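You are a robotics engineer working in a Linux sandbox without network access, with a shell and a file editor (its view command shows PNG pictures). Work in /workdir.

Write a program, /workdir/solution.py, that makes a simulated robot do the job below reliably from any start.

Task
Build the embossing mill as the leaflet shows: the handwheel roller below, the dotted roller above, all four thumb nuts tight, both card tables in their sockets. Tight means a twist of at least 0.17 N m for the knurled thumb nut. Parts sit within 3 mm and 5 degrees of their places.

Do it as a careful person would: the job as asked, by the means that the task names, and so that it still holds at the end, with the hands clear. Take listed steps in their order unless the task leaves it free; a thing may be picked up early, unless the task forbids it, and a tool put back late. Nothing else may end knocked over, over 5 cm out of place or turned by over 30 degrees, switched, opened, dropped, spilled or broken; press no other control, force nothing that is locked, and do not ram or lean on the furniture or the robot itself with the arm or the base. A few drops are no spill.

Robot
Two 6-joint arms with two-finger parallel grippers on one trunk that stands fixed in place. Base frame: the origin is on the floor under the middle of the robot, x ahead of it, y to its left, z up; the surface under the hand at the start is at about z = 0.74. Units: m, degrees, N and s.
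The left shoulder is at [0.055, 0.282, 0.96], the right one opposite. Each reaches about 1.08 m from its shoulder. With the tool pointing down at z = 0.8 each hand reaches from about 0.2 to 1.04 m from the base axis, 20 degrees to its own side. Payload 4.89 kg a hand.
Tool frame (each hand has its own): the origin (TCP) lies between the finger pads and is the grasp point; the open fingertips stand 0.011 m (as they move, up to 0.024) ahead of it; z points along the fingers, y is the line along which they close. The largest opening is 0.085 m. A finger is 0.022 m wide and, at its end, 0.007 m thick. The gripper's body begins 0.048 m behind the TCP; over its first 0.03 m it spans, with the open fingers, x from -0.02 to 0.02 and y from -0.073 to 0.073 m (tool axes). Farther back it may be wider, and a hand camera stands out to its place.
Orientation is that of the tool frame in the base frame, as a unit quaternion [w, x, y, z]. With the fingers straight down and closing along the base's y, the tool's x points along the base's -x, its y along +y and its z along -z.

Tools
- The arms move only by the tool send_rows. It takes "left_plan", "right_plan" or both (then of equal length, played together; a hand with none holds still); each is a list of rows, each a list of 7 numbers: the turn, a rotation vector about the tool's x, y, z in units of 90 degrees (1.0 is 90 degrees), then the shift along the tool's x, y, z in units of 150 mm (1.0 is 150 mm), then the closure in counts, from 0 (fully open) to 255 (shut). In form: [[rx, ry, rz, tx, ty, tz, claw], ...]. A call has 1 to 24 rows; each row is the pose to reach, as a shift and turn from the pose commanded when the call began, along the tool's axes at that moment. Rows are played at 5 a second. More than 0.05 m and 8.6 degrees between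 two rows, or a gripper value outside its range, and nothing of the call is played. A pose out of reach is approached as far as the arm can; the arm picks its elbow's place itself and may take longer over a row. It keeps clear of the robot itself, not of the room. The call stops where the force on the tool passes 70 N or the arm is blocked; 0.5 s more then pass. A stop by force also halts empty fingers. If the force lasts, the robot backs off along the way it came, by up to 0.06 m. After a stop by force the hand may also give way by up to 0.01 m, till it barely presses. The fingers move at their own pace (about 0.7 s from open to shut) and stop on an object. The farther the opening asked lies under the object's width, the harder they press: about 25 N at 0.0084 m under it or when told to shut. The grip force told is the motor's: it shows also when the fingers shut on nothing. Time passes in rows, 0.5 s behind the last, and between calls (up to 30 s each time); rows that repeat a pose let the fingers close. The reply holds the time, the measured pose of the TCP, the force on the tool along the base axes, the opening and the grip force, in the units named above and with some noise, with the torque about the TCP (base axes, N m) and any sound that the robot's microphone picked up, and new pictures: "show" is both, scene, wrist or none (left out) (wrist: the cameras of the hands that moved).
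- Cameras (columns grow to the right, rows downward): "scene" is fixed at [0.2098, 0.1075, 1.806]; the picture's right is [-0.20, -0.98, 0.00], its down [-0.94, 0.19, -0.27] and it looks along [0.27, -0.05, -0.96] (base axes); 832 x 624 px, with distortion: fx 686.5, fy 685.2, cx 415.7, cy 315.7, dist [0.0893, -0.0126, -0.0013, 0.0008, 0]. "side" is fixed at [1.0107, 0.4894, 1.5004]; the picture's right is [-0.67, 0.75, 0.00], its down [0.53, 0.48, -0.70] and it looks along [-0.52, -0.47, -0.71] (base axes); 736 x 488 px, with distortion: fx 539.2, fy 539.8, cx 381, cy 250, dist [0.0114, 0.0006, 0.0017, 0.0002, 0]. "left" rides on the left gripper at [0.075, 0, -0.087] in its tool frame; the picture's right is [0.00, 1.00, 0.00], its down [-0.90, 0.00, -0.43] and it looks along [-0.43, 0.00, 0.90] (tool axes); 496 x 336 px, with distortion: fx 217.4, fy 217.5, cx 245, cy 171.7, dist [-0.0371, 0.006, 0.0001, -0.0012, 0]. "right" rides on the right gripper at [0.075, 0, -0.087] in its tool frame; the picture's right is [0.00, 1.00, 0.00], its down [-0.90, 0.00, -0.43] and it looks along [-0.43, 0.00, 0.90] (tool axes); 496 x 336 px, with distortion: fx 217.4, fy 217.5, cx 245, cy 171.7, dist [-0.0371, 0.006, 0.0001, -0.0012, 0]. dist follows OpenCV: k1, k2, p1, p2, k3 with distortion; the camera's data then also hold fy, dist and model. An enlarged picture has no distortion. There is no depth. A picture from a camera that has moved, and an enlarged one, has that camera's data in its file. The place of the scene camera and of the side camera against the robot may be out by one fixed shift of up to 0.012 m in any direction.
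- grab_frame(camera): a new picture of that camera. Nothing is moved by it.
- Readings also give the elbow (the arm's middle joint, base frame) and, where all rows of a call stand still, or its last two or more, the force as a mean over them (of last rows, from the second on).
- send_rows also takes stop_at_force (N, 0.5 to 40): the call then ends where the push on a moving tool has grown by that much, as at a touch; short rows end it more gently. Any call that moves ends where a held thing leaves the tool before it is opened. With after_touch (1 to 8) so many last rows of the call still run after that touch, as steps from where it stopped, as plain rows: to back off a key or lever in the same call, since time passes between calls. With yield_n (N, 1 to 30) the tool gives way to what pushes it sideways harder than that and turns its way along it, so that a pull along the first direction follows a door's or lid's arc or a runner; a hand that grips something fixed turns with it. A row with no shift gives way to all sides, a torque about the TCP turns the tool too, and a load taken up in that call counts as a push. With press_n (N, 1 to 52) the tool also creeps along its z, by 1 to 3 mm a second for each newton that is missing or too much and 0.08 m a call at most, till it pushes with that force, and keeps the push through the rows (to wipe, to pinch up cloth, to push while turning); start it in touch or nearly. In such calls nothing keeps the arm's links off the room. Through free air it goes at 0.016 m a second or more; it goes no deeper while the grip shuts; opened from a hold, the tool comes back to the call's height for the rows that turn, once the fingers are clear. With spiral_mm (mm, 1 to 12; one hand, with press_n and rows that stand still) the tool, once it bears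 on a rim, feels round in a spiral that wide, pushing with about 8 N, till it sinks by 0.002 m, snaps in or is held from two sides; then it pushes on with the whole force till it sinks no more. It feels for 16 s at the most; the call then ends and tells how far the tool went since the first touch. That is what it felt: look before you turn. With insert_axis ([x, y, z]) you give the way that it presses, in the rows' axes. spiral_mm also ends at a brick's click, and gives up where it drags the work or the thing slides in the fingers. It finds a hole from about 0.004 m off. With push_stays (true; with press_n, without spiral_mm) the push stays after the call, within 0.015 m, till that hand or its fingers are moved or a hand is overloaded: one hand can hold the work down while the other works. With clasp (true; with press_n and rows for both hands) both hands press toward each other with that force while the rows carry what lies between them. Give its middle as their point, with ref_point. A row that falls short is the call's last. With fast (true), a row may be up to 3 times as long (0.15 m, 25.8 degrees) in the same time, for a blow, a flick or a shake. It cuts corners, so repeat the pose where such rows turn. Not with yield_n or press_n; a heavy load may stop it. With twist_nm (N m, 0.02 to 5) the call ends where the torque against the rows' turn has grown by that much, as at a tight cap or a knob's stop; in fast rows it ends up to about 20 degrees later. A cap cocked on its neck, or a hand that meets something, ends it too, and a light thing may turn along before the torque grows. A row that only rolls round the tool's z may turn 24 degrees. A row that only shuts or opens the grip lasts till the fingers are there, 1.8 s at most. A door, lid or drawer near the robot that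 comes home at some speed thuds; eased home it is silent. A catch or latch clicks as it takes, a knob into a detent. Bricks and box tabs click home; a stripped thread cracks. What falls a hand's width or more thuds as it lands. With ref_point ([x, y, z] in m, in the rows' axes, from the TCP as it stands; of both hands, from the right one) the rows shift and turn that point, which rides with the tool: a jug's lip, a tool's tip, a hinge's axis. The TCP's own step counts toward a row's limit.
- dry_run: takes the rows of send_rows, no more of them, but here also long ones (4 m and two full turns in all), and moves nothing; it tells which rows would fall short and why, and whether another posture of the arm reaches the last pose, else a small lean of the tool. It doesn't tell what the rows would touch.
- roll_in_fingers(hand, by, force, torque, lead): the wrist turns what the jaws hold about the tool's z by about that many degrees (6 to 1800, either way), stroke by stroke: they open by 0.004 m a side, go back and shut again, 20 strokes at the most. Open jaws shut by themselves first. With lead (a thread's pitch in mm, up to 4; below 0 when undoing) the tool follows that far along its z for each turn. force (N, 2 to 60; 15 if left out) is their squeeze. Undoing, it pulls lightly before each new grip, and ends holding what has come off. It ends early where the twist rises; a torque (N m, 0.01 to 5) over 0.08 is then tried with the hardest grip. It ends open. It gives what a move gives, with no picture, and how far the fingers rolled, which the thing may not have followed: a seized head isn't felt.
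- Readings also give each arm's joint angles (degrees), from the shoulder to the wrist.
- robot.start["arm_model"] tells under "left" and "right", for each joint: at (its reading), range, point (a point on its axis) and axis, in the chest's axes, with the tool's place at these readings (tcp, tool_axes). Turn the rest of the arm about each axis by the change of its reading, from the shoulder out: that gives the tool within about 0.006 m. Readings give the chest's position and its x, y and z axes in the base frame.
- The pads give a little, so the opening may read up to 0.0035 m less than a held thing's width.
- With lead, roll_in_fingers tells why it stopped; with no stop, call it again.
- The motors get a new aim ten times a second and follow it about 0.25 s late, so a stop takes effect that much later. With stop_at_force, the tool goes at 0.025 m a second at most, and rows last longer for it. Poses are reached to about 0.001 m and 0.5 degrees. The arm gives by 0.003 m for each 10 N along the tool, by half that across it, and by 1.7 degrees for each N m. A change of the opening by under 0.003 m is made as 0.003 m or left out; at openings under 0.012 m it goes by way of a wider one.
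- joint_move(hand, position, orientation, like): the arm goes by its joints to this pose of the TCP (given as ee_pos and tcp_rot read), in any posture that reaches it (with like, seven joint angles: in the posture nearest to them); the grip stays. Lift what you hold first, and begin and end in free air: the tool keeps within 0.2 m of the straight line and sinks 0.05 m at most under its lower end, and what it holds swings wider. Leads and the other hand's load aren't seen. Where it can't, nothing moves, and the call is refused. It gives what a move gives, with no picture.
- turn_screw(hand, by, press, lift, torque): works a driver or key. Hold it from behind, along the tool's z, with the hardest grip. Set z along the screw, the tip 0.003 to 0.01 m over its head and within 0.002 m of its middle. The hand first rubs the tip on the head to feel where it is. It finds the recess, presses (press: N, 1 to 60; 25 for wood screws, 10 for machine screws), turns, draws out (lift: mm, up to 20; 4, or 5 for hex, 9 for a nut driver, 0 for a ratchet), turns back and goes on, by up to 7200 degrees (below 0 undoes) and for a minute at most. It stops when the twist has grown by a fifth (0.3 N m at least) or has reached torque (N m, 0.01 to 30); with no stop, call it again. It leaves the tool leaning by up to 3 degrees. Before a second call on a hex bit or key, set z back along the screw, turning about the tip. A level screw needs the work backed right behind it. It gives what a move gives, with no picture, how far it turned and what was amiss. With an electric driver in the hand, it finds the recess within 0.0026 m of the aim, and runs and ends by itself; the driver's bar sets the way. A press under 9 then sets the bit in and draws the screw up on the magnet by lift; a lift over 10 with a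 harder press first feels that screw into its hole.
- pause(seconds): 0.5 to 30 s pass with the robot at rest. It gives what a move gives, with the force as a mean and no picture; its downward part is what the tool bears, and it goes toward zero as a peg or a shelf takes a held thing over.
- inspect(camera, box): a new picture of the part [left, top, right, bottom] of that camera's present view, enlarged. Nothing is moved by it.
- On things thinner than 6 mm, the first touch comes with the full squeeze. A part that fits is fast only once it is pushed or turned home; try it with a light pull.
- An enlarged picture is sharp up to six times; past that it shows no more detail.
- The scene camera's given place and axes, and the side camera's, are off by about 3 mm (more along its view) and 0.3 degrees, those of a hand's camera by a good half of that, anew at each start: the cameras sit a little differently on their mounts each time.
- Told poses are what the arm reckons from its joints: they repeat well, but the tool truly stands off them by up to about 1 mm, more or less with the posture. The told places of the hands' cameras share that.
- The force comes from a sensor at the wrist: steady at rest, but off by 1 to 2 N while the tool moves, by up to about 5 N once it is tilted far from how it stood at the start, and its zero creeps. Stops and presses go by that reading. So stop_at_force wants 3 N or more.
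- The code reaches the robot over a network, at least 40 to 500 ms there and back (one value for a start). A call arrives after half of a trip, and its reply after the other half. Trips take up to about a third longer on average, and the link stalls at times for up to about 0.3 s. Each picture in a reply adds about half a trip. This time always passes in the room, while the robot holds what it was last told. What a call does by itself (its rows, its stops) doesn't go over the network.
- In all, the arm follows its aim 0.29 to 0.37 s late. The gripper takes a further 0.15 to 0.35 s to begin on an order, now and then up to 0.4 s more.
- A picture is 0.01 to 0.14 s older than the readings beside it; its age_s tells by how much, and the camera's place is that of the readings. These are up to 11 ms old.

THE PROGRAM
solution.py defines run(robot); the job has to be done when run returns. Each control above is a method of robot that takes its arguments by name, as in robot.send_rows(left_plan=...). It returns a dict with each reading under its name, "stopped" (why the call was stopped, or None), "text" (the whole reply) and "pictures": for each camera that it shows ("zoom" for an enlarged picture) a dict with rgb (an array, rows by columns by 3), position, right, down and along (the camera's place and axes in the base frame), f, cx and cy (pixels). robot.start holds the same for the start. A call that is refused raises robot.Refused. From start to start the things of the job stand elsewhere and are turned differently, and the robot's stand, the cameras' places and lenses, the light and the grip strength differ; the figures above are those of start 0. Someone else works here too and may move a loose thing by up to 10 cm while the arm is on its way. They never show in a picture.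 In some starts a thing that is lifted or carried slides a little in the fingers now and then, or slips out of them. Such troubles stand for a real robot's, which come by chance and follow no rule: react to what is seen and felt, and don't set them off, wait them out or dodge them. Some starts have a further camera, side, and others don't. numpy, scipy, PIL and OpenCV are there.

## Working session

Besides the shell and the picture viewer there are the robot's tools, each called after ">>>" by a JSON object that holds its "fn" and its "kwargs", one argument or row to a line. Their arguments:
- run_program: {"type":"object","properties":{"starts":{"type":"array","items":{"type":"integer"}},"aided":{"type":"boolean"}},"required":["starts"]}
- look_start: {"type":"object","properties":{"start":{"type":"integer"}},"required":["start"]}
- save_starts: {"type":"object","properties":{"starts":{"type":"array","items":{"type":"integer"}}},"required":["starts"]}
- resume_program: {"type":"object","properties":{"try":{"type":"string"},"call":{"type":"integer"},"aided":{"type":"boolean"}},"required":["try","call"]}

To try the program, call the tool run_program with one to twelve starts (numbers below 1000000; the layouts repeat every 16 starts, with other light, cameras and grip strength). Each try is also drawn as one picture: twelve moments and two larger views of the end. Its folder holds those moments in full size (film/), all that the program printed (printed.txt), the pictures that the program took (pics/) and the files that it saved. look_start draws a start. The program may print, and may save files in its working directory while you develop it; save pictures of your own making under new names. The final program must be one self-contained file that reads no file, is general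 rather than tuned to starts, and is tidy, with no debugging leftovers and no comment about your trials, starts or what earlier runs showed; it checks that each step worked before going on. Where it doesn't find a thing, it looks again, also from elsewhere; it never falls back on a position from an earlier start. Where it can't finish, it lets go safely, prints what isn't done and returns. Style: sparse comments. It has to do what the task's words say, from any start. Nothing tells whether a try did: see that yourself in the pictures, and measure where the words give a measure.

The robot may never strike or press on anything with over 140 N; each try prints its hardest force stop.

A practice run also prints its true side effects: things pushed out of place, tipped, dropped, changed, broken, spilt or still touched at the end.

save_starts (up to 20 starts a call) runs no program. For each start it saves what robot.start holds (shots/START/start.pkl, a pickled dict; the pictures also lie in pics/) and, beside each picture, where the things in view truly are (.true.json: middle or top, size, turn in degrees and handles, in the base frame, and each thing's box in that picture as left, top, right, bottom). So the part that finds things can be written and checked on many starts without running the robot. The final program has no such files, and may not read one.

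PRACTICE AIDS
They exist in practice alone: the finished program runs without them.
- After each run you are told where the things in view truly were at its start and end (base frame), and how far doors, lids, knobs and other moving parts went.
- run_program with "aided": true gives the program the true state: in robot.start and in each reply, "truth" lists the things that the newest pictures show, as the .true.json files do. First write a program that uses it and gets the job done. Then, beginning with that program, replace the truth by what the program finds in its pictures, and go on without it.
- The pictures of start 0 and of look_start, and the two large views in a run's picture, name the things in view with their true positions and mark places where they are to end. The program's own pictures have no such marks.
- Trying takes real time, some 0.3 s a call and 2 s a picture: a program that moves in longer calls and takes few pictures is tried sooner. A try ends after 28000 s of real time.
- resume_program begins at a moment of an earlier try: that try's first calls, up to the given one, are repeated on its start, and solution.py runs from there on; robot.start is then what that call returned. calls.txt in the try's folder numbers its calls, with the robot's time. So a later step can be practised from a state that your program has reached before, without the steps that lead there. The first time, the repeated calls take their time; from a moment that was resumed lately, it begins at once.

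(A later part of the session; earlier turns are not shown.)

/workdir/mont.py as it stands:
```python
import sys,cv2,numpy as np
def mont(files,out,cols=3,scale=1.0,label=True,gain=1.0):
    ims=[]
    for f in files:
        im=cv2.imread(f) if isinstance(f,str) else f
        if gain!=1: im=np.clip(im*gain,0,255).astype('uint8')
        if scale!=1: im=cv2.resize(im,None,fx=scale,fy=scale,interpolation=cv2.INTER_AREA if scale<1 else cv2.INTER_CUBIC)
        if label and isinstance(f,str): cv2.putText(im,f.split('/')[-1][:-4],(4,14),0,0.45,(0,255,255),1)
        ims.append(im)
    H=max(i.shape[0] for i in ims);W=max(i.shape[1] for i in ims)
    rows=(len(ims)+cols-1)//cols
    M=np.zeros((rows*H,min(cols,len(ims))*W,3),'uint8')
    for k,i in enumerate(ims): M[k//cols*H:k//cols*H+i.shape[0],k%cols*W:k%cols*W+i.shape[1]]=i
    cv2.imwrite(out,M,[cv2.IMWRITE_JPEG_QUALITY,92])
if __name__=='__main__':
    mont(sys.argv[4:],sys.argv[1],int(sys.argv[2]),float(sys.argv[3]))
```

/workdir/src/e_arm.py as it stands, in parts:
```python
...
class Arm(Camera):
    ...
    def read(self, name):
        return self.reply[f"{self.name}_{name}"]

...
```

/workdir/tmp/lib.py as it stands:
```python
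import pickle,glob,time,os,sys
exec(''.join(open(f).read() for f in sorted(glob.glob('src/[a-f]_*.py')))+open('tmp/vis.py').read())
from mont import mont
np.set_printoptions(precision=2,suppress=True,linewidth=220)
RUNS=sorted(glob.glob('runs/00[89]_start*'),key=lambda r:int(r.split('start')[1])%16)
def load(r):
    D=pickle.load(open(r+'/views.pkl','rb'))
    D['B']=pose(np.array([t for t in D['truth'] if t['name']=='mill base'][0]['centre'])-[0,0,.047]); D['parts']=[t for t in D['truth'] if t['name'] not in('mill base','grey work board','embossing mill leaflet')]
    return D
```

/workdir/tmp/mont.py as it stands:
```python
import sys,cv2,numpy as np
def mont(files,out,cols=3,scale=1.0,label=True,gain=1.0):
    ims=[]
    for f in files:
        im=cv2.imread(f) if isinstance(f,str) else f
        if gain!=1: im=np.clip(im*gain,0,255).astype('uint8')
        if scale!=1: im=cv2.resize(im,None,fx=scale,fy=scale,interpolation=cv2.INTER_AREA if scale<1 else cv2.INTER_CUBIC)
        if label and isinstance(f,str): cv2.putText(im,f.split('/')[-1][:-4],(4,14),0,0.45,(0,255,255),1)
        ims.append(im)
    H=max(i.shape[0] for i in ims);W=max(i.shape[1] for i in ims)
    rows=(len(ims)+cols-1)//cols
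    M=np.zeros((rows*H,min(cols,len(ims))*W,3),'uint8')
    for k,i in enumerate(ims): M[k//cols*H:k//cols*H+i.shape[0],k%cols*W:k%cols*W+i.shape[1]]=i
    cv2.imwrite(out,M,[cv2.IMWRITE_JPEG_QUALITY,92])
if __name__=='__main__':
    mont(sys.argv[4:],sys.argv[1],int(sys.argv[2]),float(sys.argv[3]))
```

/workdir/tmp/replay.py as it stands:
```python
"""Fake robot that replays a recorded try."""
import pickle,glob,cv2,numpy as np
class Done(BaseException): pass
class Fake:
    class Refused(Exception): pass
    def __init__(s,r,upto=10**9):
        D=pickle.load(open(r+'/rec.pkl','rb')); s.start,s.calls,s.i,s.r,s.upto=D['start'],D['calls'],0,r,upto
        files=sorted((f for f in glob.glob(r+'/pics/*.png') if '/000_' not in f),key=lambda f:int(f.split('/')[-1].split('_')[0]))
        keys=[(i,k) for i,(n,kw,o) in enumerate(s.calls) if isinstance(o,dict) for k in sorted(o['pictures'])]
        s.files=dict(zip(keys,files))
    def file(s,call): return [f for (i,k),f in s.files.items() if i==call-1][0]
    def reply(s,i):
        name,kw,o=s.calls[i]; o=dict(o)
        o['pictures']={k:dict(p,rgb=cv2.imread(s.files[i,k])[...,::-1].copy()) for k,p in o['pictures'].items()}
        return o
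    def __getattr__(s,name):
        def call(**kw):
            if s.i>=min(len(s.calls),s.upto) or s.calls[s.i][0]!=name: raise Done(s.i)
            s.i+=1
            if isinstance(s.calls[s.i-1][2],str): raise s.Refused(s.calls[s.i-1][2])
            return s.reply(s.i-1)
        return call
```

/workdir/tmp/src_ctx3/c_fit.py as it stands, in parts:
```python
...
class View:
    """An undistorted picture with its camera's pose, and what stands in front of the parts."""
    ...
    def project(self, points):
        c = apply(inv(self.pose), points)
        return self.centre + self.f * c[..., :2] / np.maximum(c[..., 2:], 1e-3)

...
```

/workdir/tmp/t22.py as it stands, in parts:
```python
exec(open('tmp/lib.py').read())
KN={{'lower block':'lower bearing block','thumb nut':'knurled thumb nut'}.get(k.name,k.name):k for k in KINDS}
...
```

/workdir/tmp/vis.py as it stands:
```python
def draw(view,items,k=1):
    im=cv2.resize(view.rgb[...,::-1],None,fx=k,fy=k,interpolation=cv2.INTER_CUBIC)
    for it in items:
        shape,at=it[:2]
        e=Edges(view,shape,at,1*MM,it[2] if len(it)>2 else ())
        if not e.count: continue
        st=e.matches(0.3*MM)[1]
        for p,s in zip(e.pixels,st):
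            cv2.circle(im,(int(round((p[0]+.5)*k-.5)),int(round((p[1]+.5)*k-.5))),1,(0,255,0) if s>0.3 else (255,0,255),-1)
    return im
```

```bash
cd /workdir && sed -n '660,756p' runs/014_start174/log.txt | cut -c1-200; cat pics.py | head -20
```

```text
 473   1201   examine <thumb nut [121.8 397.4  -2.2] z[ -0.6   1.7 -57.3] h-90.0 s0.47>
 475   1205    - send l 11  [190.3 397.6 140.8] z[-16.7  -0.2 -54.8] h89.8 w85.1 g0 [-0.6 -0.3 -1.7] 
 477   1207    - send l 6  [ 96.1 396.3 154.9] z[ 17.7   0.2 -54.5] h89.8 w85.1 g0 [ 1.1  0.4 -1. ] 
 478   1207      identified <thumb nut [121.4 395.6  -2.9] z[ -0.1   0.  -57.3] h-90.0 s0.52>
 478   1207   = examine <thumb nut [121.4 395.6  -2.9] z[ -0.1   0.  -57.3] h-90.0 s0.52> cpu 2.7
 478   1207   plan thumb nut [121.4 395.6  -2.9] z[ -0.1   0.  -57.3] h-90.0 . . 0.0000
 478   1207   = plan None cpu 0.1
 478   1207   set_down_free <thumb nut [121.4 395.6  -2.9] z[ -0.1   0.  -57.3] h-90.0 s0.52> 0.0000
 478   1207    plan thumb nut [121.4 395.6  -2.9] z[ -0.1   0.  -57.3] h-90.0 . . 0.0000
 478   1207    = plan None cpu 3.3
 478   1207   = set_down_free False cpu 3.6
 479   1216   - send l 9  [278.8 520.2 350.3] z[ -0.4   0.  -57.3] h89.9 w85.1 g0 [ 0.3  0.5 -1.8] 
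 479   1216   examine <thumb nut [123.  396.8  -1.7] z[ -0.    0.1 -57.3] h-90.0 s0.52>
 479   1216   move_aside <card table [ 15.5 326.5  13.5] z[ 8.  -0.5 56.7] h-179.8 s0.64>
 479   1216    examine <card table [ 13.9 325.5  12.4] z[ 8.  -0.5 56.7] h-179.9 s0.64>
 481   1220     - send l 10  [ 82.8 324.5 154.8] z[-16.7  -0.  -54.8] h89.7 w85.1 g0 [ 0.2  0.6 -1.8] 
 483   1222     - send l 6  [-12.4 324.3 168.4] z[ 17.9   0.4 -54.4] h90.3 w85.1 g0 [ 1.   0.2 -1.2] 
 484   1222       identified <card table [ 15.4 324.7  23.7] z[ 0.1 -0.  57.3] h-180.0 s0.65>
 484   1222    = examine <card table [ 15.4 324.7  23.7] z[ 0.1 -0.  57.3] h-180.0 s0.65> cpu 4.3
 484   1222    set_down_free <card table [ 15.4 324.7  23.7] z[ 0.1 -0.  57.3] h-180.0 s0.65>
 484   1222     plan card table [ 15.4 324.7  23.7] z[ 0.1 -0.  57.3] h-180.0 . . 0.0000
 485   1222     = plan <cost 3 w50/66 at[ 0.   0.  20.7] tilt0 goal [-20.  200.   25.5] z[ 0.1 -0.  57.3] h179.9> cpu 0.1
 485   1222     pick <card table [ 15.4 324.7  23.7] z[ 0.1 -0.  57.3] h-180.0 s0.65> <cost 3 w50/66 at[ 0.   0.  20.7] tilt0 goal [-20.  200.   25.5] z[ 0.1 -0.  57.3] h179.9>
 486   1229      - send l 4  [ 15.4 325.  118. ] z[ -0.3  -0.2 -57.3] h89.8 w85.1 g0 [ 0.2  0.  -1.4] 
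 487   1230      - send l 2  [ 15.8 324.6  90. ] z[ -0.2   0.3 -57.3] h90.4 w66.4 g0 [ 0.1  0.2 -1.2] 
 488   1230        fit pick s0.54 d[-0.6  0.2  0.3] a0.0
 489   1234      - send l 11 {'stop_at_force': 6} [ 15.  324.9  44.6] z[  0.3   0.  -57.3] h89.8 w66.4 g0 [ 0.3  0.1 -1.1] 
 490   1235      - send l 1  [ 15.  324.9  44.7] z[  0.3   0.  -57.3] h89.8 w50.1 g27 [ 0.2  0.  -1.3] 
 491   1237      - send l 5 {'stop_at_force': 18} [ 14.6 324.7  58.9] z[  0.3   0.  -57.3] h89.8 w50.1 g28 [ 0.3  0.  -2.3] 
 492   1239     - send l 5  [ 15.2 324.8 152.3] z[  0.3   0.  -57.3] h89.8 w50.1 g28 [ 0.4  0.8 -2.3] 
 493   1241     - send l 5  [-20.1 200.3 151.1] z[  0.1  -0.2 -57.3] h89.9 w50.1 g28 [ 0.7  0.6 -2.2] 
 493   1241     feel_load
 494   1241        fit feel_load s0.49 d[ 0.4 -0.3 -0.6] a1.1
 494   1241        fit feel_load s0.65 d[ 1.4 -0.3  6. ] a10.4
 494   1241        fit feel_load s0.49 d[ 0.4 -0.3 -0.5] a1.2
 494   1241        fit feel_load s0.50 d[ 0.4 -0.3 -0.5] a1.2
 494   1241     = feel_load . cpu 0.2
 494   1241        held [-1.2 -0.4 14.8] [122.2 121.9  10.8]
 494   1241     lay_down [-20.  200.   25.5] z[ 0.1 -0.  57.3] h179.9
 495   1243      - send l 3  [-17.5 200.5 145.7] z[ -9.9   0.1 -56.4] h89.5 w50.1 g28 [-0.2  0.5 -2.4] 
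 496   1245      - send l 5  [-18.9 200.   52.3] z[-10.5   0.3 -56.3] h90.0 w50.1 g27 [-0.3  0.6 -1.9] 
 497   1247      - send l 20 {'stop_at_force': 4} [-18.7 200.1  49.2] z[-10.4   0.3 -56.3] h90.0 w50.1 g27 [ 0.3  0.  -1.2] stopped in row 6 (left hand): the force on the tool changed by as much as wa
 498   1248      - send l 1  [-18.7 200.1  49.2] z[-10.4   0.3 -56.3] h90.0 w58.8 g0 [ 0.2  0.2 -1.6] 
 499   1250      - send l 4  [-13.2 200.4  83.5] z[-10.4   0.3 -56.3] h90.0 w58.8 g0 [ 0.2  0.6 -1.8] 
 499   1250    = set_down_free True cpu 0.8
 499   1250  fit_one thumb nut 0.0000
 499   1250   examine <thumb nut [121.4 395.6  -2.9] z[ -0.1   0.  -57.3] h-90.0 s0.52>
 501   1251    - send l 3  [-13.2 200.4 120.9] z[-10.    0.  -56.4] h90.0 w84.8 g0 [ 0.   0.4 -1.6] 
 502   1254    - send l 9  [190.7 394.5 139.6] z[-16.9   0.3 -54.7] h90.0 w84.8 g0 [-0.1  0.4 -1.7] 
 504   1256    - send l 6  [ 95.2 395.6 153.9] z[ 17.6  -0.3 -54.5] h89.7 w84.8 g0 [ 0.7  0.  -1.8] 
 505   1256      identified <thumb nut [121.1 396.   -5.1] z[ 0.1 -0.  57.3] h-19.3 s0.46>
 505   1256   = examine <thumb nut [121.1 396.   -5.1] z[ 0.1 -0.  57.3] h-19.3 s0.46> cpu 5.0
 505   1256   plan thumb nut [121.1 396.   -5.1] z[ 0.1 -0.  57.3] h-19.3 . . 0.0000
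 506   1256   = plan <cost 7 w22/38 at[-0.   0.  23.9] tilt0 goal [ 28.4 -70.2  92.5] z[-0.   0.  57.3] h-30.0> cpu 1.5
 506   1256   pick <thumb nut [121.1 396.   -5.1] z[ 0.1 -0.  57.3] h-19.3 s0.46> <cost 7 w22/38 at[-0.   0.  23.9] tilt0 goal [ 28.4 -70.2  92.5] z[-0.   0.  57.3] h-30.0>
 507   1265    - send l 4  [120.5 395.6 117.9] z[ -0.2   0.2 -57.3] h100.8 w84.8 g0 [ 0.2  0.5 -0.8] 
 508   1267    - send l 3  [122.  396.3  64. ] z[  0.2  -0.1 -57.3] h100.4 w37.5 g0 [ 0.   0.3 -1.2] 
 509   1267      fit pick s0.58 d[ 0.3 -0.   0. ] a0.0
 510   1270    - send l 11 {'stop_at_force': 6} [121.5 395.6  18.6] z[  0.1  -0.1 -57.3] h100.9 w37.5 g0 [ 0.3  0.7 -0.9] 
 511   1272    - send l 1  [121.5 395.5  18.6] z[  0.1  -0.1 -57.3] h100.9 w21.6 g28 [ 0.6  0.5 -1. ] 
 512   1274    - send l 5 {'stop_at_force': 18} [121.6 395.6  33.5] z[  0.1  -0.1 -57.3] h100.9 w21.6 g29 [ 0.1  0.6 -1.6] 
 512   1274   insert [ 28.  -70.   92.5]
 513   1276    - send l 5  [121.6 395.4 137.3] z[  0.1  -0.1 -57.3] h100.9 w21.6 g28 [ 0.5  0.3 -1.9] 
 514   1279    - send l 13  [ 27.6 -70.  137.3] z[ -0.3  -0.1 -57.3] h90.3 w21.6 g29 [ 0.2  0.6 -1.3] 
 514   1279    aim [ 28.  -70.   92.5]
 514   1279     feel_load
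 515   1279        fit feel_load s0.65 d[ 0.2 -0.9  0.2] a1.3
 515   1279        fit feel_load s0.67 d[ 0.4 -0.8  0.1] a3.4
 515   1279        fit feel_load s0.66 d[ 0.4 -0.9  0.1] a3.2
 515   1279        fit feel_load s0.67 d[ 0.4 -0.9  0.1] a3.2
 515   1279     = feel_load . cpu 0.1
 515   1279        held [-0.2 -0.4 23.4] [155.6 -89.4  -2. ]
 516   1279    = aim [ 27.2 -70.  116.2] z[  1.3   0.2 -57.3] h90.3 cpu 0.2
 516   1279       drift [-0.1 -0.4] 0.01 [0.73, 210.44]
 517   1281    - send l 2  [ 27.7 -69.8 129.3] z[  1.7   0.3 -57.3] h90.3 w21.6 g28 [ 0.4  0.4 -1.5] 
 517   1281    aim [ 28.  -70.   92.5]
 517   1281     feel_load
 518   1281        fit feel_load s0.65 d[-0.4 -0.2  0.2] a0.2
 518   1281        fit feel_load s0.65 d[ 0.1 -0.3 -0.4] a4.4
 518   1281        fit feel_load s0.64 d[ 0.1 -0.2 -0.4] a4.5
 518   1281        fit feel_load s0.65 d[ 0.1 -0.2 -0.4] a4.5
 518   1281     = feel_load . cpu 0.1
 518   1281        held [ 0.2 -0.6 23.2] [155.5 -89.3  -2.2]
 519   1281    = aim [ 27.5 -69.7 115.9] z[  1.6   0.1 -57.3] h90.3 cpu 0.2
 519   1281       drift [-0.1 -0.2] 0.02 [0.7, 181.22]
 520   1283    - send l 2  [ 27.4 -70.2 127.5] z[  1.7   0.3 -57.3] h90.3 w21.6 g28 [ 0.2  0.1 -1.6] 
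 520   1283    lower 0.8652 3
 521   1287     - send l 14 {'stop_at_force': 4} [ 27.2 -69.8 115.1] z[  1.7   0.3 -57.3] h90.3 w21.6 g28 [ 0.2  0.3 -1.6] 
 521   1287    = lower True cpu 0.0
 522   1288    - send l 1  [ 27.2 -69.7 115.2] z[  1.4  -0.2 -57.3] h90.3 w30.5 g0 [ 0.   0.6 -1.4] 
 523   1290    - send l 4  [ 25.8 -70.3 150. ] z[  1.4  -0.2 -57.3] h90.3 w30.5 g0 [ 0.1  0.6 -1.8] 
 523   1290   tighten [ 28.  -70.   86.5]
 524   1291    - send l 2  [ 28.3 -69.7 146.6] z[  0.1   0.5 -57.3] h90.3 w30.5 g0 [ 0.   0.3 -0.9] 
 525   1291      fit tighten s0.54 d[-0.5 -0.2 -7.1] a0.0
 526   1294    - send l 9 {'stop_at_force': 6} [ 28.1 -70.8 107.5] z[ -0.2  -0.1 -57.3] h90.3 w30.5 g0 [ 0.   0.3 -1. ] 
 527   1360    - roll l 0 {'by': 1200, 'force': 15, 'torque': 0.25, 'lead': 0.1} [ 27.9 -70.5 106.5] z[ -0.1   0.5 -57.3] h-89.7 w32.5 g0 [-0.1  0.4 -1.8]  fingers rolled: 1080.0 strokes: 7
 528   1422    - roll l 0 {'by': 1200, 'force': 15, 'torque': 0.25, 'lead': 0.1} [ 27.3 -70.3 106.5] z[  0.7   0.6 -57.3] h-89.7 w32.5 g0 [ 0.1  0.6 -1.4]  fingers rolled: 900.0 strokes: 6
"""pics.py OUT COLS SCALE RUN:call,call ... -> montage of the pictures of those calls"""
import sys; sys.path.insert(0,'tmp')
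from replay import *
from mont import mont
fs=[]
for a in sys.argv[4:]:
    r,cs=a.split(':'); F=Fake(glob.glob('runs/'+r.replace('_','_start'))[0]); fs+=[F.file(int(c)) for c in cs.split(',')]
mont(fs,sys.argv[1],int(sys.argv[2]),float(sys.argv[3]))
```

```bash
cd /workdir && python3 pics.py tmp/a.jpg 4 0.8 014_174:476,478,509,515,518,519,525,584,617,642 2>&1 | head; sed -n '763,900p' runs/014_start174/log.txt | grep -v "fit feel\|= feel\|   - send.*w8[45]" | cut -c1-170 | head -120
```

```text
 533   1614   TROUBLE fit_one the thumb nut doesn't get tight
 533   1614  clear_hand
 533   1614  search thumb nut 2
 534   1619   - send l 20  [134.9 185.5 234.7] z[  0.8  -0.  -57.3] h-8.5 w41.7 g0 [-0.2 -0.6 -1.7] 
 535   1623   - send l 15  [277.1 519.7 351.1] z[ -0.3   0.3 -57.3] h90.3 w41.7 g0 [-0.4 -0.3 -1.9] 
 537   1623   survey
 570   1660       <card table [-20.5 202.1  23.7] z[ 0.8 -0.7 57.3] h-179.8 s0.69>
 570   1660       <card table [   8.6 -301.7   23.6] z[ 0.4 -0.8 57.3] h-144.3 s0.62>
 570   1660       <thumb nut [  97.1 -165.9    6.7] z[ 3.5 -1.  57.2] h90.0 s0.52>
 570   1660       <thumb nut [ -11.2 -104.4   10.8] z[-0.9 57.3  0.1] h-51.1 s0.45>
 570   1660   search_mill thumb nut
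 577   1697      identified <thumb nut [ 27.7 -71.1  83.6] z[-6.1 -0.6 57. ] h-174.6 s0.55>
 577   1697  fit_one thumb nut 4.0000
 577   1697   examine <thumb nut [ 27.7 -71.1  83.6] z[-6.1 -0.6 57. ] h-174.6 s1.00>
 582   1706      identified <thumb nut [ 27.2 -70.8  84.3] z[ 0.  -0.1 57.3] h-174.5 s0.46>
 582   1706   = examine <thumb nut [ 27.2 -70.8  84.3] z[ 0.  -0.1 57.3] h-174.5 s0.46> cpu 4.4
 582   1706   tighten [ 28.  -70.   86.5]
 583   1712    - send r 4  [ 27.7 -70.6 146.3] z[  0.1   0.3 -57.3] h89.9 w30.5 g0 [0.4 0.  0. ] 
 584   1712      fit tighten s0.38 d[-1.1  0.2  1.6] a0.0
 585   1715    - send r 8 {'stop_at_force': 6} [ 28.5 -70.  114.2] z[ -0.2  -0.3 -57.3] h89.8 w30.5 g0 [ 0.1  0.  -0.6] 
 586   1785    - roll r 0 {'by': 1200, 'force': 15, 'torque': 0.25, 'lead': 1.0} [ 28.  -70.1 114.5] z[ -0.3   0.2 -57.3] h-30.1 w22.4 g0 [ 0.5 -0.3 -0.7]  fingers rolled
 587   1854    - roll r 0 {'by': 1200, 'force': 15, 'torque': 0.25, 'lead': 1.0} [ 29.2 -69.8 117.8] z[ -0.5  -0.5 -57.3] h149.9 w0.0 g26 [ 0.3  0.6 -0.3] the grip shut o
 588   1856    - roll r 0 {'by': 1200, 'force': 15, 'torque': 0.25, 'lead': 1.0} [ 29.2 -69.8 117.8] z[ -0.5  -0.5 -57.3] h149.9 w0.0 g25 [ 0.2  0.1 -0.4] the jaws are sh
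 589   1859    - roll r 0 {'by': 1200, 'force': 15, 'torque': 0.25, 'lead': 1.0} [ 29.2 -69.8 117.8] z[ -0.5  -0.5 -57.3] h149.9 w0.0 g26 [ 0.4  0.  -0.5] the jaws are sh
 590   1861    - roll r 0 {'by': 1200, 'force': 15, 'torque': 0.25, 'lead': 1.0} [ 29.2 -69.8 117.8] z[ -0.5  -0.5 -57.3] h149.9 w0.0 g26 [ 0.6  0.2 -0.9] the jaws are sh
 591   1863    - send r 1  [ 29.2 -69.8 117.8] z[ -0.5  -0.5 -57.3] h149.9 w10.1 g0 [ 0.4  0.2 -0.6] 
 592   1864    - send r 4  [ 28.9 -69.9 152.7] z[ -0.5  -0.5 -57.3] h149.9 w10.1 g0 [ 0.   0.1 -1. ] 
 592   1864    TROUBLE tighten the thumb nut doesn't get tight
 592   1864   TROUBLE fit_one the thumb nut doesn't get tight
 592   1864  clear_hand
 592   1864  search thumb nut 3
 593   1868   - send r 13  [ 279.  -380.3  351.5] z[ -0.    0.3 -57.3] h90.1 w10.1 g0 [-0.3  0.3 -1. ] 
 595   1868   survey
 603   1868       <card table [-20.5 202.1  23.6] z[ 0.1 -0.7 57.3] h-179.9 s0.69>
 603   1868       <card table [   8.6 -301.7   23.6] z[ 0.5 -0.8 57.3] h-144.3 s0.62>
 603   1868       <thumb nut [  97.3 -166.2    6.8] z[-0.3  5.7 57. ] h89.9 s0.54>
 603   1868       <thumb nut [54.5 95.9 10.8] z[ -0.6 -57.3   1.7] h89.7 s0.40>
 603   1868   search_mill thumb nut
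 610   1892      identified <thumb nut [ 28.6 -71.6  83.5] z[ 0.  -0.1 57.3] h90.0 s0.51>
 610   1892  fit_one thumb nut 8.0000
 610   1892   examine <thumb nut [ 28.6 -71.6  83.5] z[ 0.  -0.1 57.3] h90.0 s1.00>
 615   1901      identified <thumb nut [ 28.2 -70.3  84.4] z[ 0.  -0.1 57.3] h90.0 s0.47>
 615   1901   = examine <thumb nut [ 28.2 -70.3  84.4] z[ 0.  -0.1 57.3] h90.0 s0.47> cpu 3.3
 615   1901   tighten [ 28.  -70.   86.5]
 616   1906    - send r 4  [ 27.2 -70.3 146.5] z[ -0.   -0.2 -57.3] h90.2 w30.5 g0 [-0.6 -0.4 -0.6] 
 617   1906      fit tighten s0.33 d[-0.3  0.4  4.3] a0.0
 617   1906    TROUBLE tighten the thumb nut doesn't sit on its stud
 617   1906   TROUBLE fit_one the thumb nut doesn't sit on its stud
 617   1906  clear_hand
 617   1906  search thumb nut 4
 618   1910   - send r 13  [ 278.9 -381.2  349.9] z[ -0.1   0.4 -57.3] h89.8 w30.5 g0 [-0.1  0.7 -0.8] 
 620   1910   survey
 628   1910       <card table [-20.5 202.1  23.7] z[ 0.9 -0.7 57.3] h-179.8 s0.69>
 628   1910       <card table [   8.6 -301.7   23.6] z[ 0.4 -0.9 57.3] h-144.3 s0.62>
 628   1910       <thumb nut [  97.4 -166.2    6.8] z[-0.7  5.8 57. ] h90.1 s0.53>
 628   1910       <thumb nut [39.1 95.9 10.8] z[  0.  -57.3   1.8] h90.4 s0.40>
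 628   1910   search_mill thumb nut
 635   1933      identified <thumb nut [ 28.6 -71.9  81.9] z[ 0.  -0.1 57.3] h90.1 s0.55>
 635   1933  fit_one thumb nut 12.0000
 635   1933   examine <thumb nut [ 28.6 -71.9  81.9] z[ 0.  -0.1 57.3] h90.1 s1.00>
 640   1942      identified <thumb nut [ 28.1 -70.4  84.5] z[ 0.  -0.1 57.3] h90.1 s0.46>
 640   1942   = examine <thumb nut [ 28.1 -70.4  84.5] z[ 0.  -0.1 57.3] h90.1 s0.46> cpu 3.3
 640   1942   tighten [ 28.  -70.   86.5]
 641   1948    - send r 4  [ 27.4 -70.1 146.6] z[ -0.1  -0.  -57.3] h90.3 w31.1 g0 [ 0.1  0.5 -0.3] 
 642   1948      fit tighten s0.52 d[ 0.8  0.2 -8.3] a0.0
 643   1950    - send r 9 {'stop_at_force': 6} [ 28.  -70.1 107.4] z[ -0.1  -0.  -57.3] h90.3 w31.1 g0 [ 0.3  0.5 -0.9] 
 644   2016    - roll r 0 {'by': 1200, 'force': 15, 'torque': 0.25, 'lead': 0.1} [ 29.6 -70.  108.8] z[  0.   -0.3 -57.3] h-29.8 w32.5 g0 [ 0.2  0.6 -1. ]  fingers rolled
 645   2079    - roll r 0 {'by': 1200, 'force': 15, 'torque': 0.25, 'lead': 0.1} [ 29.1 -69.2 110.1] z[ -0.6   0.1 -57.3] h-29.9 w32.5 g0 [ 0.3  0.5 -0.7]  fingers rolled
 646   2143    - roll r 0 {'by': 1200, 'force': 15, 'torque': 0.25, 'lead': 1.0} [ 28.8 -70.5 110.6] z[ -0.6   0.7 -57.3] h-29.6 w32.5 g0 [ 0.4  0.6 -0.2]  fingers rolled
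 647   2178    - roll r 0 {'by': 1200, 'force': 15, 'torque': 0.25, 'lead': 1.0} [ 28.9 -70.8 117.8] z[ -0.2   0.2 -57.3] h150.5 w0.0 g22 [ 0.  -1.   4.8] the force on th
 648   2179    - roll r 0 {'by': 1200, 'force': 15, 'torque': 0.25, 'lead': 1.0} [ 28.9 -70.8 117.8] z[ -0.3   0.3 -57.3] h150.5 w0.0 g26 [ 0.4  0.3 -0.4] the grip shut o
 649   2181    - send r 1  [ 28.9 -70.8 117.8] z[ -0.3   0.3 -57.3] h150.5 w10.1 g0 [ 0.1  0.5 -0.7]  stops so far: 1, the hardest at 70 N
 650   2182    - send r 4  [ 28.9 -70.8 152.8] z[ -0.3   0.3 -57.3] h150.5 w10.1 g0 [-0.1  0.  -1. ]  stops so far: 1, the hardest at 70 N
 650   2182    TROUBLE tighten the thumb nut doesn't get tight
 650   2182   TROUBLE fit_one the thumb nut doesn't get tight
 650   2182  clear_hand
 650   2182  search thumb nut 5
 651   2186   - send r 13  [ 279.3 -381.4  350.9] z[ -0.1   0.3 -57.3] h90.1 w10.1 g0 [ 0.4  0.6 -0.8]  stops so far: 1, the hardest at 70 N
 653   2186   survey
 686   2219       <card table [-22.6 201.   23.7] z[ 0.9 -0.7 57.3] h-179.9 s0.69>
 686   2219       <card table [   6.5 -302.6   23.6] z[ 0.5 -0.8 57.3] h-144.4 s0.62>
 686   2219       <thumb nut [  95.3 -167.     6.8] z[-4.   3.2 57.1] h89.7 s0.55>
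 686   2219       <thumb nut [-205.8  296.1   10.9] z[ 0.3 56.3 10.4] h-90.2 s0.39>
 686   2219   search_mill thumb nut
 693   2256      identified <thumb nut [ 27.9 -71.   83.3] z[ 0.1 -0.  57.3] h90.1 s0.66>
 693   2256  fit_one thumb nut 12.0000
 694   2264   examine <thumb nut [ 29.7 -69.9  84. ] z[ 0.  -0.1 57.3] h90.1 s1.00>
 699   2270      identified <thumb nut [ 27.8 -70.1  86.5] z[ -0.    0.1 -57.3] h-90.0 s0.57>
 699   2270   = examine <thumb nut [ 27.8 -70.1  86.5] z[ -0.    0.1 -57.3] h-90.0 s0.57> cpu 6.1
 699   2270   plan thumb nut [ 27.8 -70.1  86.5] z[ -0.    0.1 -57.3] h-90.0 . . 12.0000
 699   2270   = plan None cpu 0.0
 699   2270   set_down_free <thumb nut [ 27.8 -70.1  86.5] z[ -0.    0.1 -57.3] h-90.0 s0.57> 12.0000
 699   2270    plan thumb nut [ 27.8 -70.1  86.5] z[ -0.    0.1 -57.3] h-90.0 . . 12.0000
 700   2270    = plan <cost 127 w22/38 at[  5.1 -18.9 -17.5] tilt54 goal [-140.  -280.    13.1] z[-57.3   0.1   0. ] h115.9> cpu 21.7
 700   2270    pick <thumb nut [ 27.8 -70.1  86.5] z[ -0.    0.1 -57.3] h-90.0 s0.57> <cost 127 w22/38 at[  5.1 -18.9 -17.5] tilt54 goal [-140.  -280.    13.1] z[-57.3   
 702   2304     - send r 2  [ 40.4 -24.8 139.5] z[ -9.  -33.5 -45.6] h-15.1 w37.5 g0 [ 3.   0.9 -1.2]  stops so far: 1, the hardest at 70 N
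 703   2304       fit pick s0.69 d[0.2 0.  0.6] a0.0
 704   2308     - send r 10 {'stop_at_force': 6} [ 33.5 -50.6 104.9] z[ -9.1 -33.4 -45.6] h-15.1 w37.5 g0 [ 2.9  0.6 -1.1]  stops so far: 1, the hardest at 70 N
 705   2310     - send r 1  [ 33.9 -49.6 106.1] z[ -8.8 -33.5 -45.7] h-15.0 w18.8 g19 [6.1 1.7 3.4]  stops so far: 1, the hardest at 70 N
 706   2311     - send r 5 {'stop_at_force': 18} [ 33.2 -50.7 113.6] z[ -8.9 -33.7 -45.5] h-15.0 w11.2 g0 [ 2.9  0.7 -1.3] stopped in row 3 (right hand): the held thing l
 706   2311     TROUBLE pick stopped in row 3 (right hand): the held thing left the tool; the commanded pose is now the measured one
 706   2311    TROUBLE set_down_free stopped in row 3 (right hand): the held thing left the tool; the commanded pose is now the measured one
 706   2311   TROUBLE fit_one stopped in row 3 (right hand): the held thing left the tool; the commanded pose is now the measured one
 706   2311  clear_hand
 707   2312   - send r 1  [ 33.2 -50.9 114. ] z[ -8.9 -33.7 -45.5] h-15.1 w31.1 g0 [ 3.2  0.9 -1.2]  stops so far: 1, the hardest at 70 N
 708   2314   - send r 4  [ 38.2 -30.4 141.6] z[ -8.9 -33.7 -45.5] h-15.1 w31.1 g0 [ 2.8  0.2 -2.3]  stops so far: 1, the hardest at 70 N
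 708   2314  search thumb nut 6
 709   2318   - send r 16  [ 280.2 -379.6  351.5] z[ -0.   -0.2 -57.3] h90.3 w31.1 g0 [ 0.2  0.6 -1.1]  stops so far: 1, the hardest at 70 N
 711   2318   survey
 719   2318       <card table [-20.5 202.1  23.7] z[ 0.8 -0.8 57.3] h-179.8 s0.69>
```

View /workdir/tmp/a.jpg

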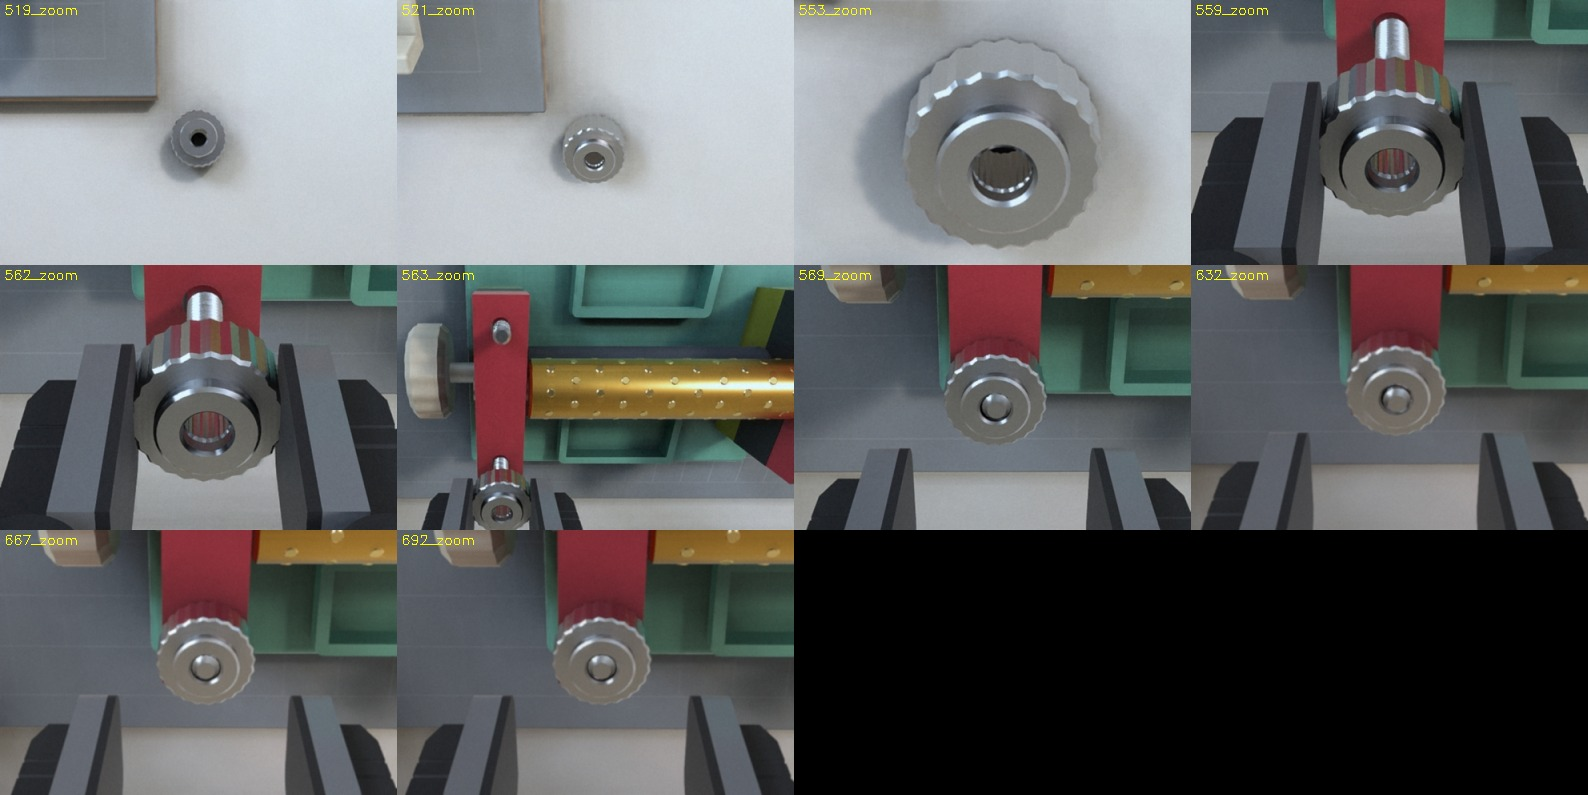

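```bash
cd /workdir && cat > tmp/t24.py <<'E'
exec(open('tmp/lib.py').read())
ims=[]
for r in RUNS:
    D=load(r)
    for k in D:
        if k.startswith('look') and k.endswith('_0'):
            t=D[k]['thing']
            if 'nut' in t['name']:
                for z in (D[k[:-1]+'1'],):
                    v=View(z); u=v.project(np.array(t['centre'])).astype(int); s=int(v.f*0.018/0.25)
                    im=cv2.copyMakeBorder(v.rgb,200,200,200,200,0)[u[1]+200-s:u[1]+200+s,u[0]+200-s:u[0]+200+s,::-1]
                    im=cv2.resize(im,(130,130)); cv2.putText(im,f"{int(r.split('start')[1])%16} t{t['tilt']}",(2,12),0,.45,(0,255,255),1); ims.append(im)
ims+=[ims[0]*0]*(-len(ims)%12)
cv2.imwrite('tmp/a.jpg',np.vstack([np.hstack(ims[i:i+12]) for i in range(0,len(ims),12)]))
E
python3 tmp/t24.py | head; grep -n "identified\|= plan\|TROUBLE [pif]\|held thing\|  pick\|      <thumb" runs/014_start173/log.txt | awk -F: '$1>555' | cut -c1-210 | head -70
```

```text
570: 337    767      identified <thumb nut [ 97.2 126.8   7.3] z[-4.2 -2.6 57.1] h-148.7 s0.55>
573: 338    767   = plan <cost 1 w22/38 at[-0.7 -2.4 20.7] tilt7 goal [27.7 69.9 92.5] z[-0.  -0.  57.3] h-165.2> cpu 1.0
574: 338    767   pick <thumb nut [ 97.2 126.8   7.3] z[-4.2 -2.6 57.1] h-148.7 s0.55> <cost 1 w22/38 at[-0.7 -2.4 20.7] tilt7 goal [27.7 69.9 92.5] z[-0.  -0.  57.3] h-165.2>
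582: 345    782    - send l 5  [ 98.  126.3 134.6] z[ -2.8   0.5 -57.2] h106.2 w12.0 g0 [0.1 0.3 0.3] stopped in row 5 (left hand): the held thing left the tool; the commanded pose is now the 
583: 345    782    TROUBLE insert stopped in row 5 (left hand): the held thing left the tool; the commanded pose is now the measured one
584: 345    782   TROUBLE fit_one stopped in row 5 (left hand): the held thing left the tool; the commanded pose is now the measured one
593: 359    788       <thumb nut [-23.2 394.4  -2.3] z[ 2.2 -2.6 57.2] h90.1 s0.50>
594: 359    788       <thumb nut [131.4  83.3  -0.5] z[-31.8   0.4  47.7] h21.3 s0.41>
595: 359    788       <thumb nut [-236.1 -162.2    1.8] z[-57.2  -3.3  -0.2] h164.0 s0.39>
599: 366    810      identified <thumb nut [ 25.3 -57.7 100.3] z[ -0.1  55.6 -14. ] h-90.0 s0.20>
604: 371    830      identified <thumb nut [-23.1 393.9  -1.2] z[ 0.  -0.  57.3] h90.2 s0.56>
607: 372    830   = plan <cost 3 w22/38 at[ 0.   5.  20.9] tilt0 goal [-28.3  70.1  92.5] z[-0.  -0.  57.3] h179.8> cpu 0.7
608: 372    830   pick <thumb nut [-23.1 393.9  -1.2] z[ 0.  -0.  57.3] h90.2 s0.56> <cost 3 w22/38 at[ 0.   5.  20.9] tilt0 goal [-28.3  70.1  92.5] z[-0.  -0.  57.3] h179.8>
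617: 380    848    - send l 13  [-30.1 179.7 135.1] z[ -0.1   0.4 -57.3] h59.7 w11.1 g0 [-0.6  0.   0.2] stopped in row 9 (left hand): the held thing left the tool; the commanded pose is now the  heard: thud
618: 380    848    TROUBLE insert stopped in row 9 (left hand): the held thing left the tool; the commanded pose is now the measured one
619: 380    848   TROUBLE fit_one stopped in row 9 (left hand): the held thing left the tool; the commanded pose is now the measured one
633: 419    886       <thumb nut [-23.8 234.4   6.8] z[ 5.1  0.4 57.1] h90.2 s0.51>
634: 419    886       <thumb nut [  17.1 -105.    10.8] z[ -1.  -57.3  -0.3] h-91.9 s0.47>
635: 419    886       <thumb nut [-200.6  323.6   10.9] z[ 0.9 57.2 -3.3] h90.1 s0.43>
639: 426    922      identified <thumb nut [-13.6 -85.8  72.7] z[ -9.6 -53.2  19. ] h-100.1 s0.26>
644: 431    942      identified <thumb nut [ -3.8 -89.7  56.6] z[-1.6 57.3 -0. ] h-61.2 s0.27>
646: 431    942   TROUBLE fit_one the thumb nut isn't where it seemed to be
653: 443    952       <thumb nut [-23.9 234.5   6.8] z[ 5.6 -0.3 57. ] h90.1 s0.53>
654: 443    952       <thumb nut [132.5  83.7  -0.5] z[-31.3   0.1  48. ] h20.8 s0.41>
655: 443    952       <thumb nut [-235.9 -162.     1.8] z[-57.2  -3.   -0.1] h173.0 s0.39>
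660: 448    974      identified <thumb nut [-23.6 233.8   7. ] z[ 0.  -0.  57.3] h-178.2 s0.50>
663: 449    974   = plan <cost 1 w22/38 at[ 0.  -0.  20.9] tilt0 goal [27.7 69.9 92.5] z[-0.  -0.  57.3] h164.8> cpu 0.1
664: 449    974   pick <thumb nut [-23.6 233.8   7. ] z[ 0.  -0.  57.3] h-178.2 s0.50> <cost 1 w22/38 at[ 0.  -0.  20.9] tilt0 goal [27.7 69.9 92.5] z[-0.  -0.  57.3] h164.8>
672: 456    988    - send l 5  [-24.  233.9 135. ] z[ -0.1  -0.2 -57.3] h106.6 w11.5 g0 [-0.7 -0.1 -0.4] stopped in row 5 (left hand): the held thing left the tool; the commanded pose is now the 
673: 456    988    TROUBLE insert stopped in row 5 (left hand): the held thing left the tool; the commanded pose is now the measured one
674: 456    988   TROUBLE fit_one stopped in row 5 (left hand): the held thing left the tool; the commanded pose is now the measured one
683: 470    994       <thumb nut [-57.9 228.5   6.9] z[ -1.2   2.9 -57.2] h-90.0 s0.52>
684: 470    994       <thumb nut [131.4  83.3  -0.4] z[-32.2  -0.6  47.4] h21.4 s0.41>
685: 470    994       <thumb nut [-236.1 -162.1    1.8] z[-57.2  -3.3  -0.8] h177.7 s0.39>
689: 477   1018      identified <thumb nut [27.4 70.1 93.9] z[ 0.  -0.  57.3] h89.8 s0.18>
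694: 482   1040      identified <thumb nut [-57.5 228.5   6.8] z[ -0.    0.  -57.3] h-90.0 s0.55>
697: 482   1040   = plan None cpu 0.0
700: 482   1040    = plan None cpu 3.5
704: 483   1049   TROUBLE fit_one there is no way to take the thumb nut
715: 519   1082       <thumb nut [-57.7 228.7   6.9] z[ -1.   -2.5 -57.2] h-90.0 s0.53>
716: 519   1082       <thumb nut [-199.8  323.    11.1] z[ 0.1 57.  -5.9] h88.2 s0.46>
717: 519   1082       <thumb nut [131.5  83.4  -0.6] z[-30.9  -0.3  48.3] h20.8 s0.41>
722: 524   1117      identified <thumb nut [-57.5 228.5   7.3] z[ -0.    0.  -57.3] h-90.0 s0.55>
725: 524   1117   = plan None cpu 0.1
728: 524   1117    = plan None cpu 3.7
732: 525   1126   TROUBLE fit_one there is no way to take the thumb nut
738: 536   1126       <thumb nut [-57.1 229.1   6.7] z[ -1.2   1.1 -57.3] h-90.0 s0.49>
739: 536   1126       <thumb nut [132.5  83.7  -0.5] z[-31.5   0.2  47.9] h20.8 s0.41>
740: 536   1126       <thumb nut [-235.9 -162.     1.8] z[-57.2  -3.   -0.4] h178.1 s0.39>
745: 541   1150      identified <thumb nut [-57.2 228.4   6.5] z[ -0.    0.  -57.3] h-90.0 s0.54>
748: 541   1150   = plan None cpu 0.0
751: 541   1150    = plan None cpu 3.4
755: 542   1159   TROUBLE fit_one there is no way to take the thumb nut
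761: 553   1159       <thumb nut [-57.1 229.1   6.7] z[ -1.2   1.  -57.3] h-90.1 s0.48>
762: 553   1159       <thumb nut [132.4  83.7  -0.2] z[-33.2  -1.2  46.7] h22.2 s0.41>
763: 553   1159       <thumb nut [-235.9 -162.     1.8] z[-57.2  -3.   -0.1] h172.6 s0.39>
768: 558   1183      identified <thumb nut [-57.4 228.4   6.7] z[ -0.    0.  -57.3] h-90.0 s0.55>
771: 558   1183   = plan None cpu 0.1
774: 558   1183    = plan None cpu 3.5
778: 559   1192   TROUBLE fit_one there is no way to take the thumb nut
789: 595   1225       <thumb nut [-57.7 228.6   7.1] z[ -3.2  -2.5 -57.2] h-89.9 s0.47>
790: 595   1225       <thumb nut [131.4  83.3  -0.3] z[-32.7  -0.3  47.1] h21.7 s0.41>
791: 595   1225       <thumb nut [-200.1  320.4   10.8] z[ 2.9 57.2  1.4] h-89.6 s0.40>
796: 600   1260      identified <thumb nut [-57.4 228.6   7. ] z[ -0.    0.  -57.3] h-89.9 s0.52>
799: 600   1260   = plan None cpu 0.1
802: 600   1260    = plan None cpu 3.3
806: 601   1268   TROUBLE fit_one there is no way to take the thumb nut
```

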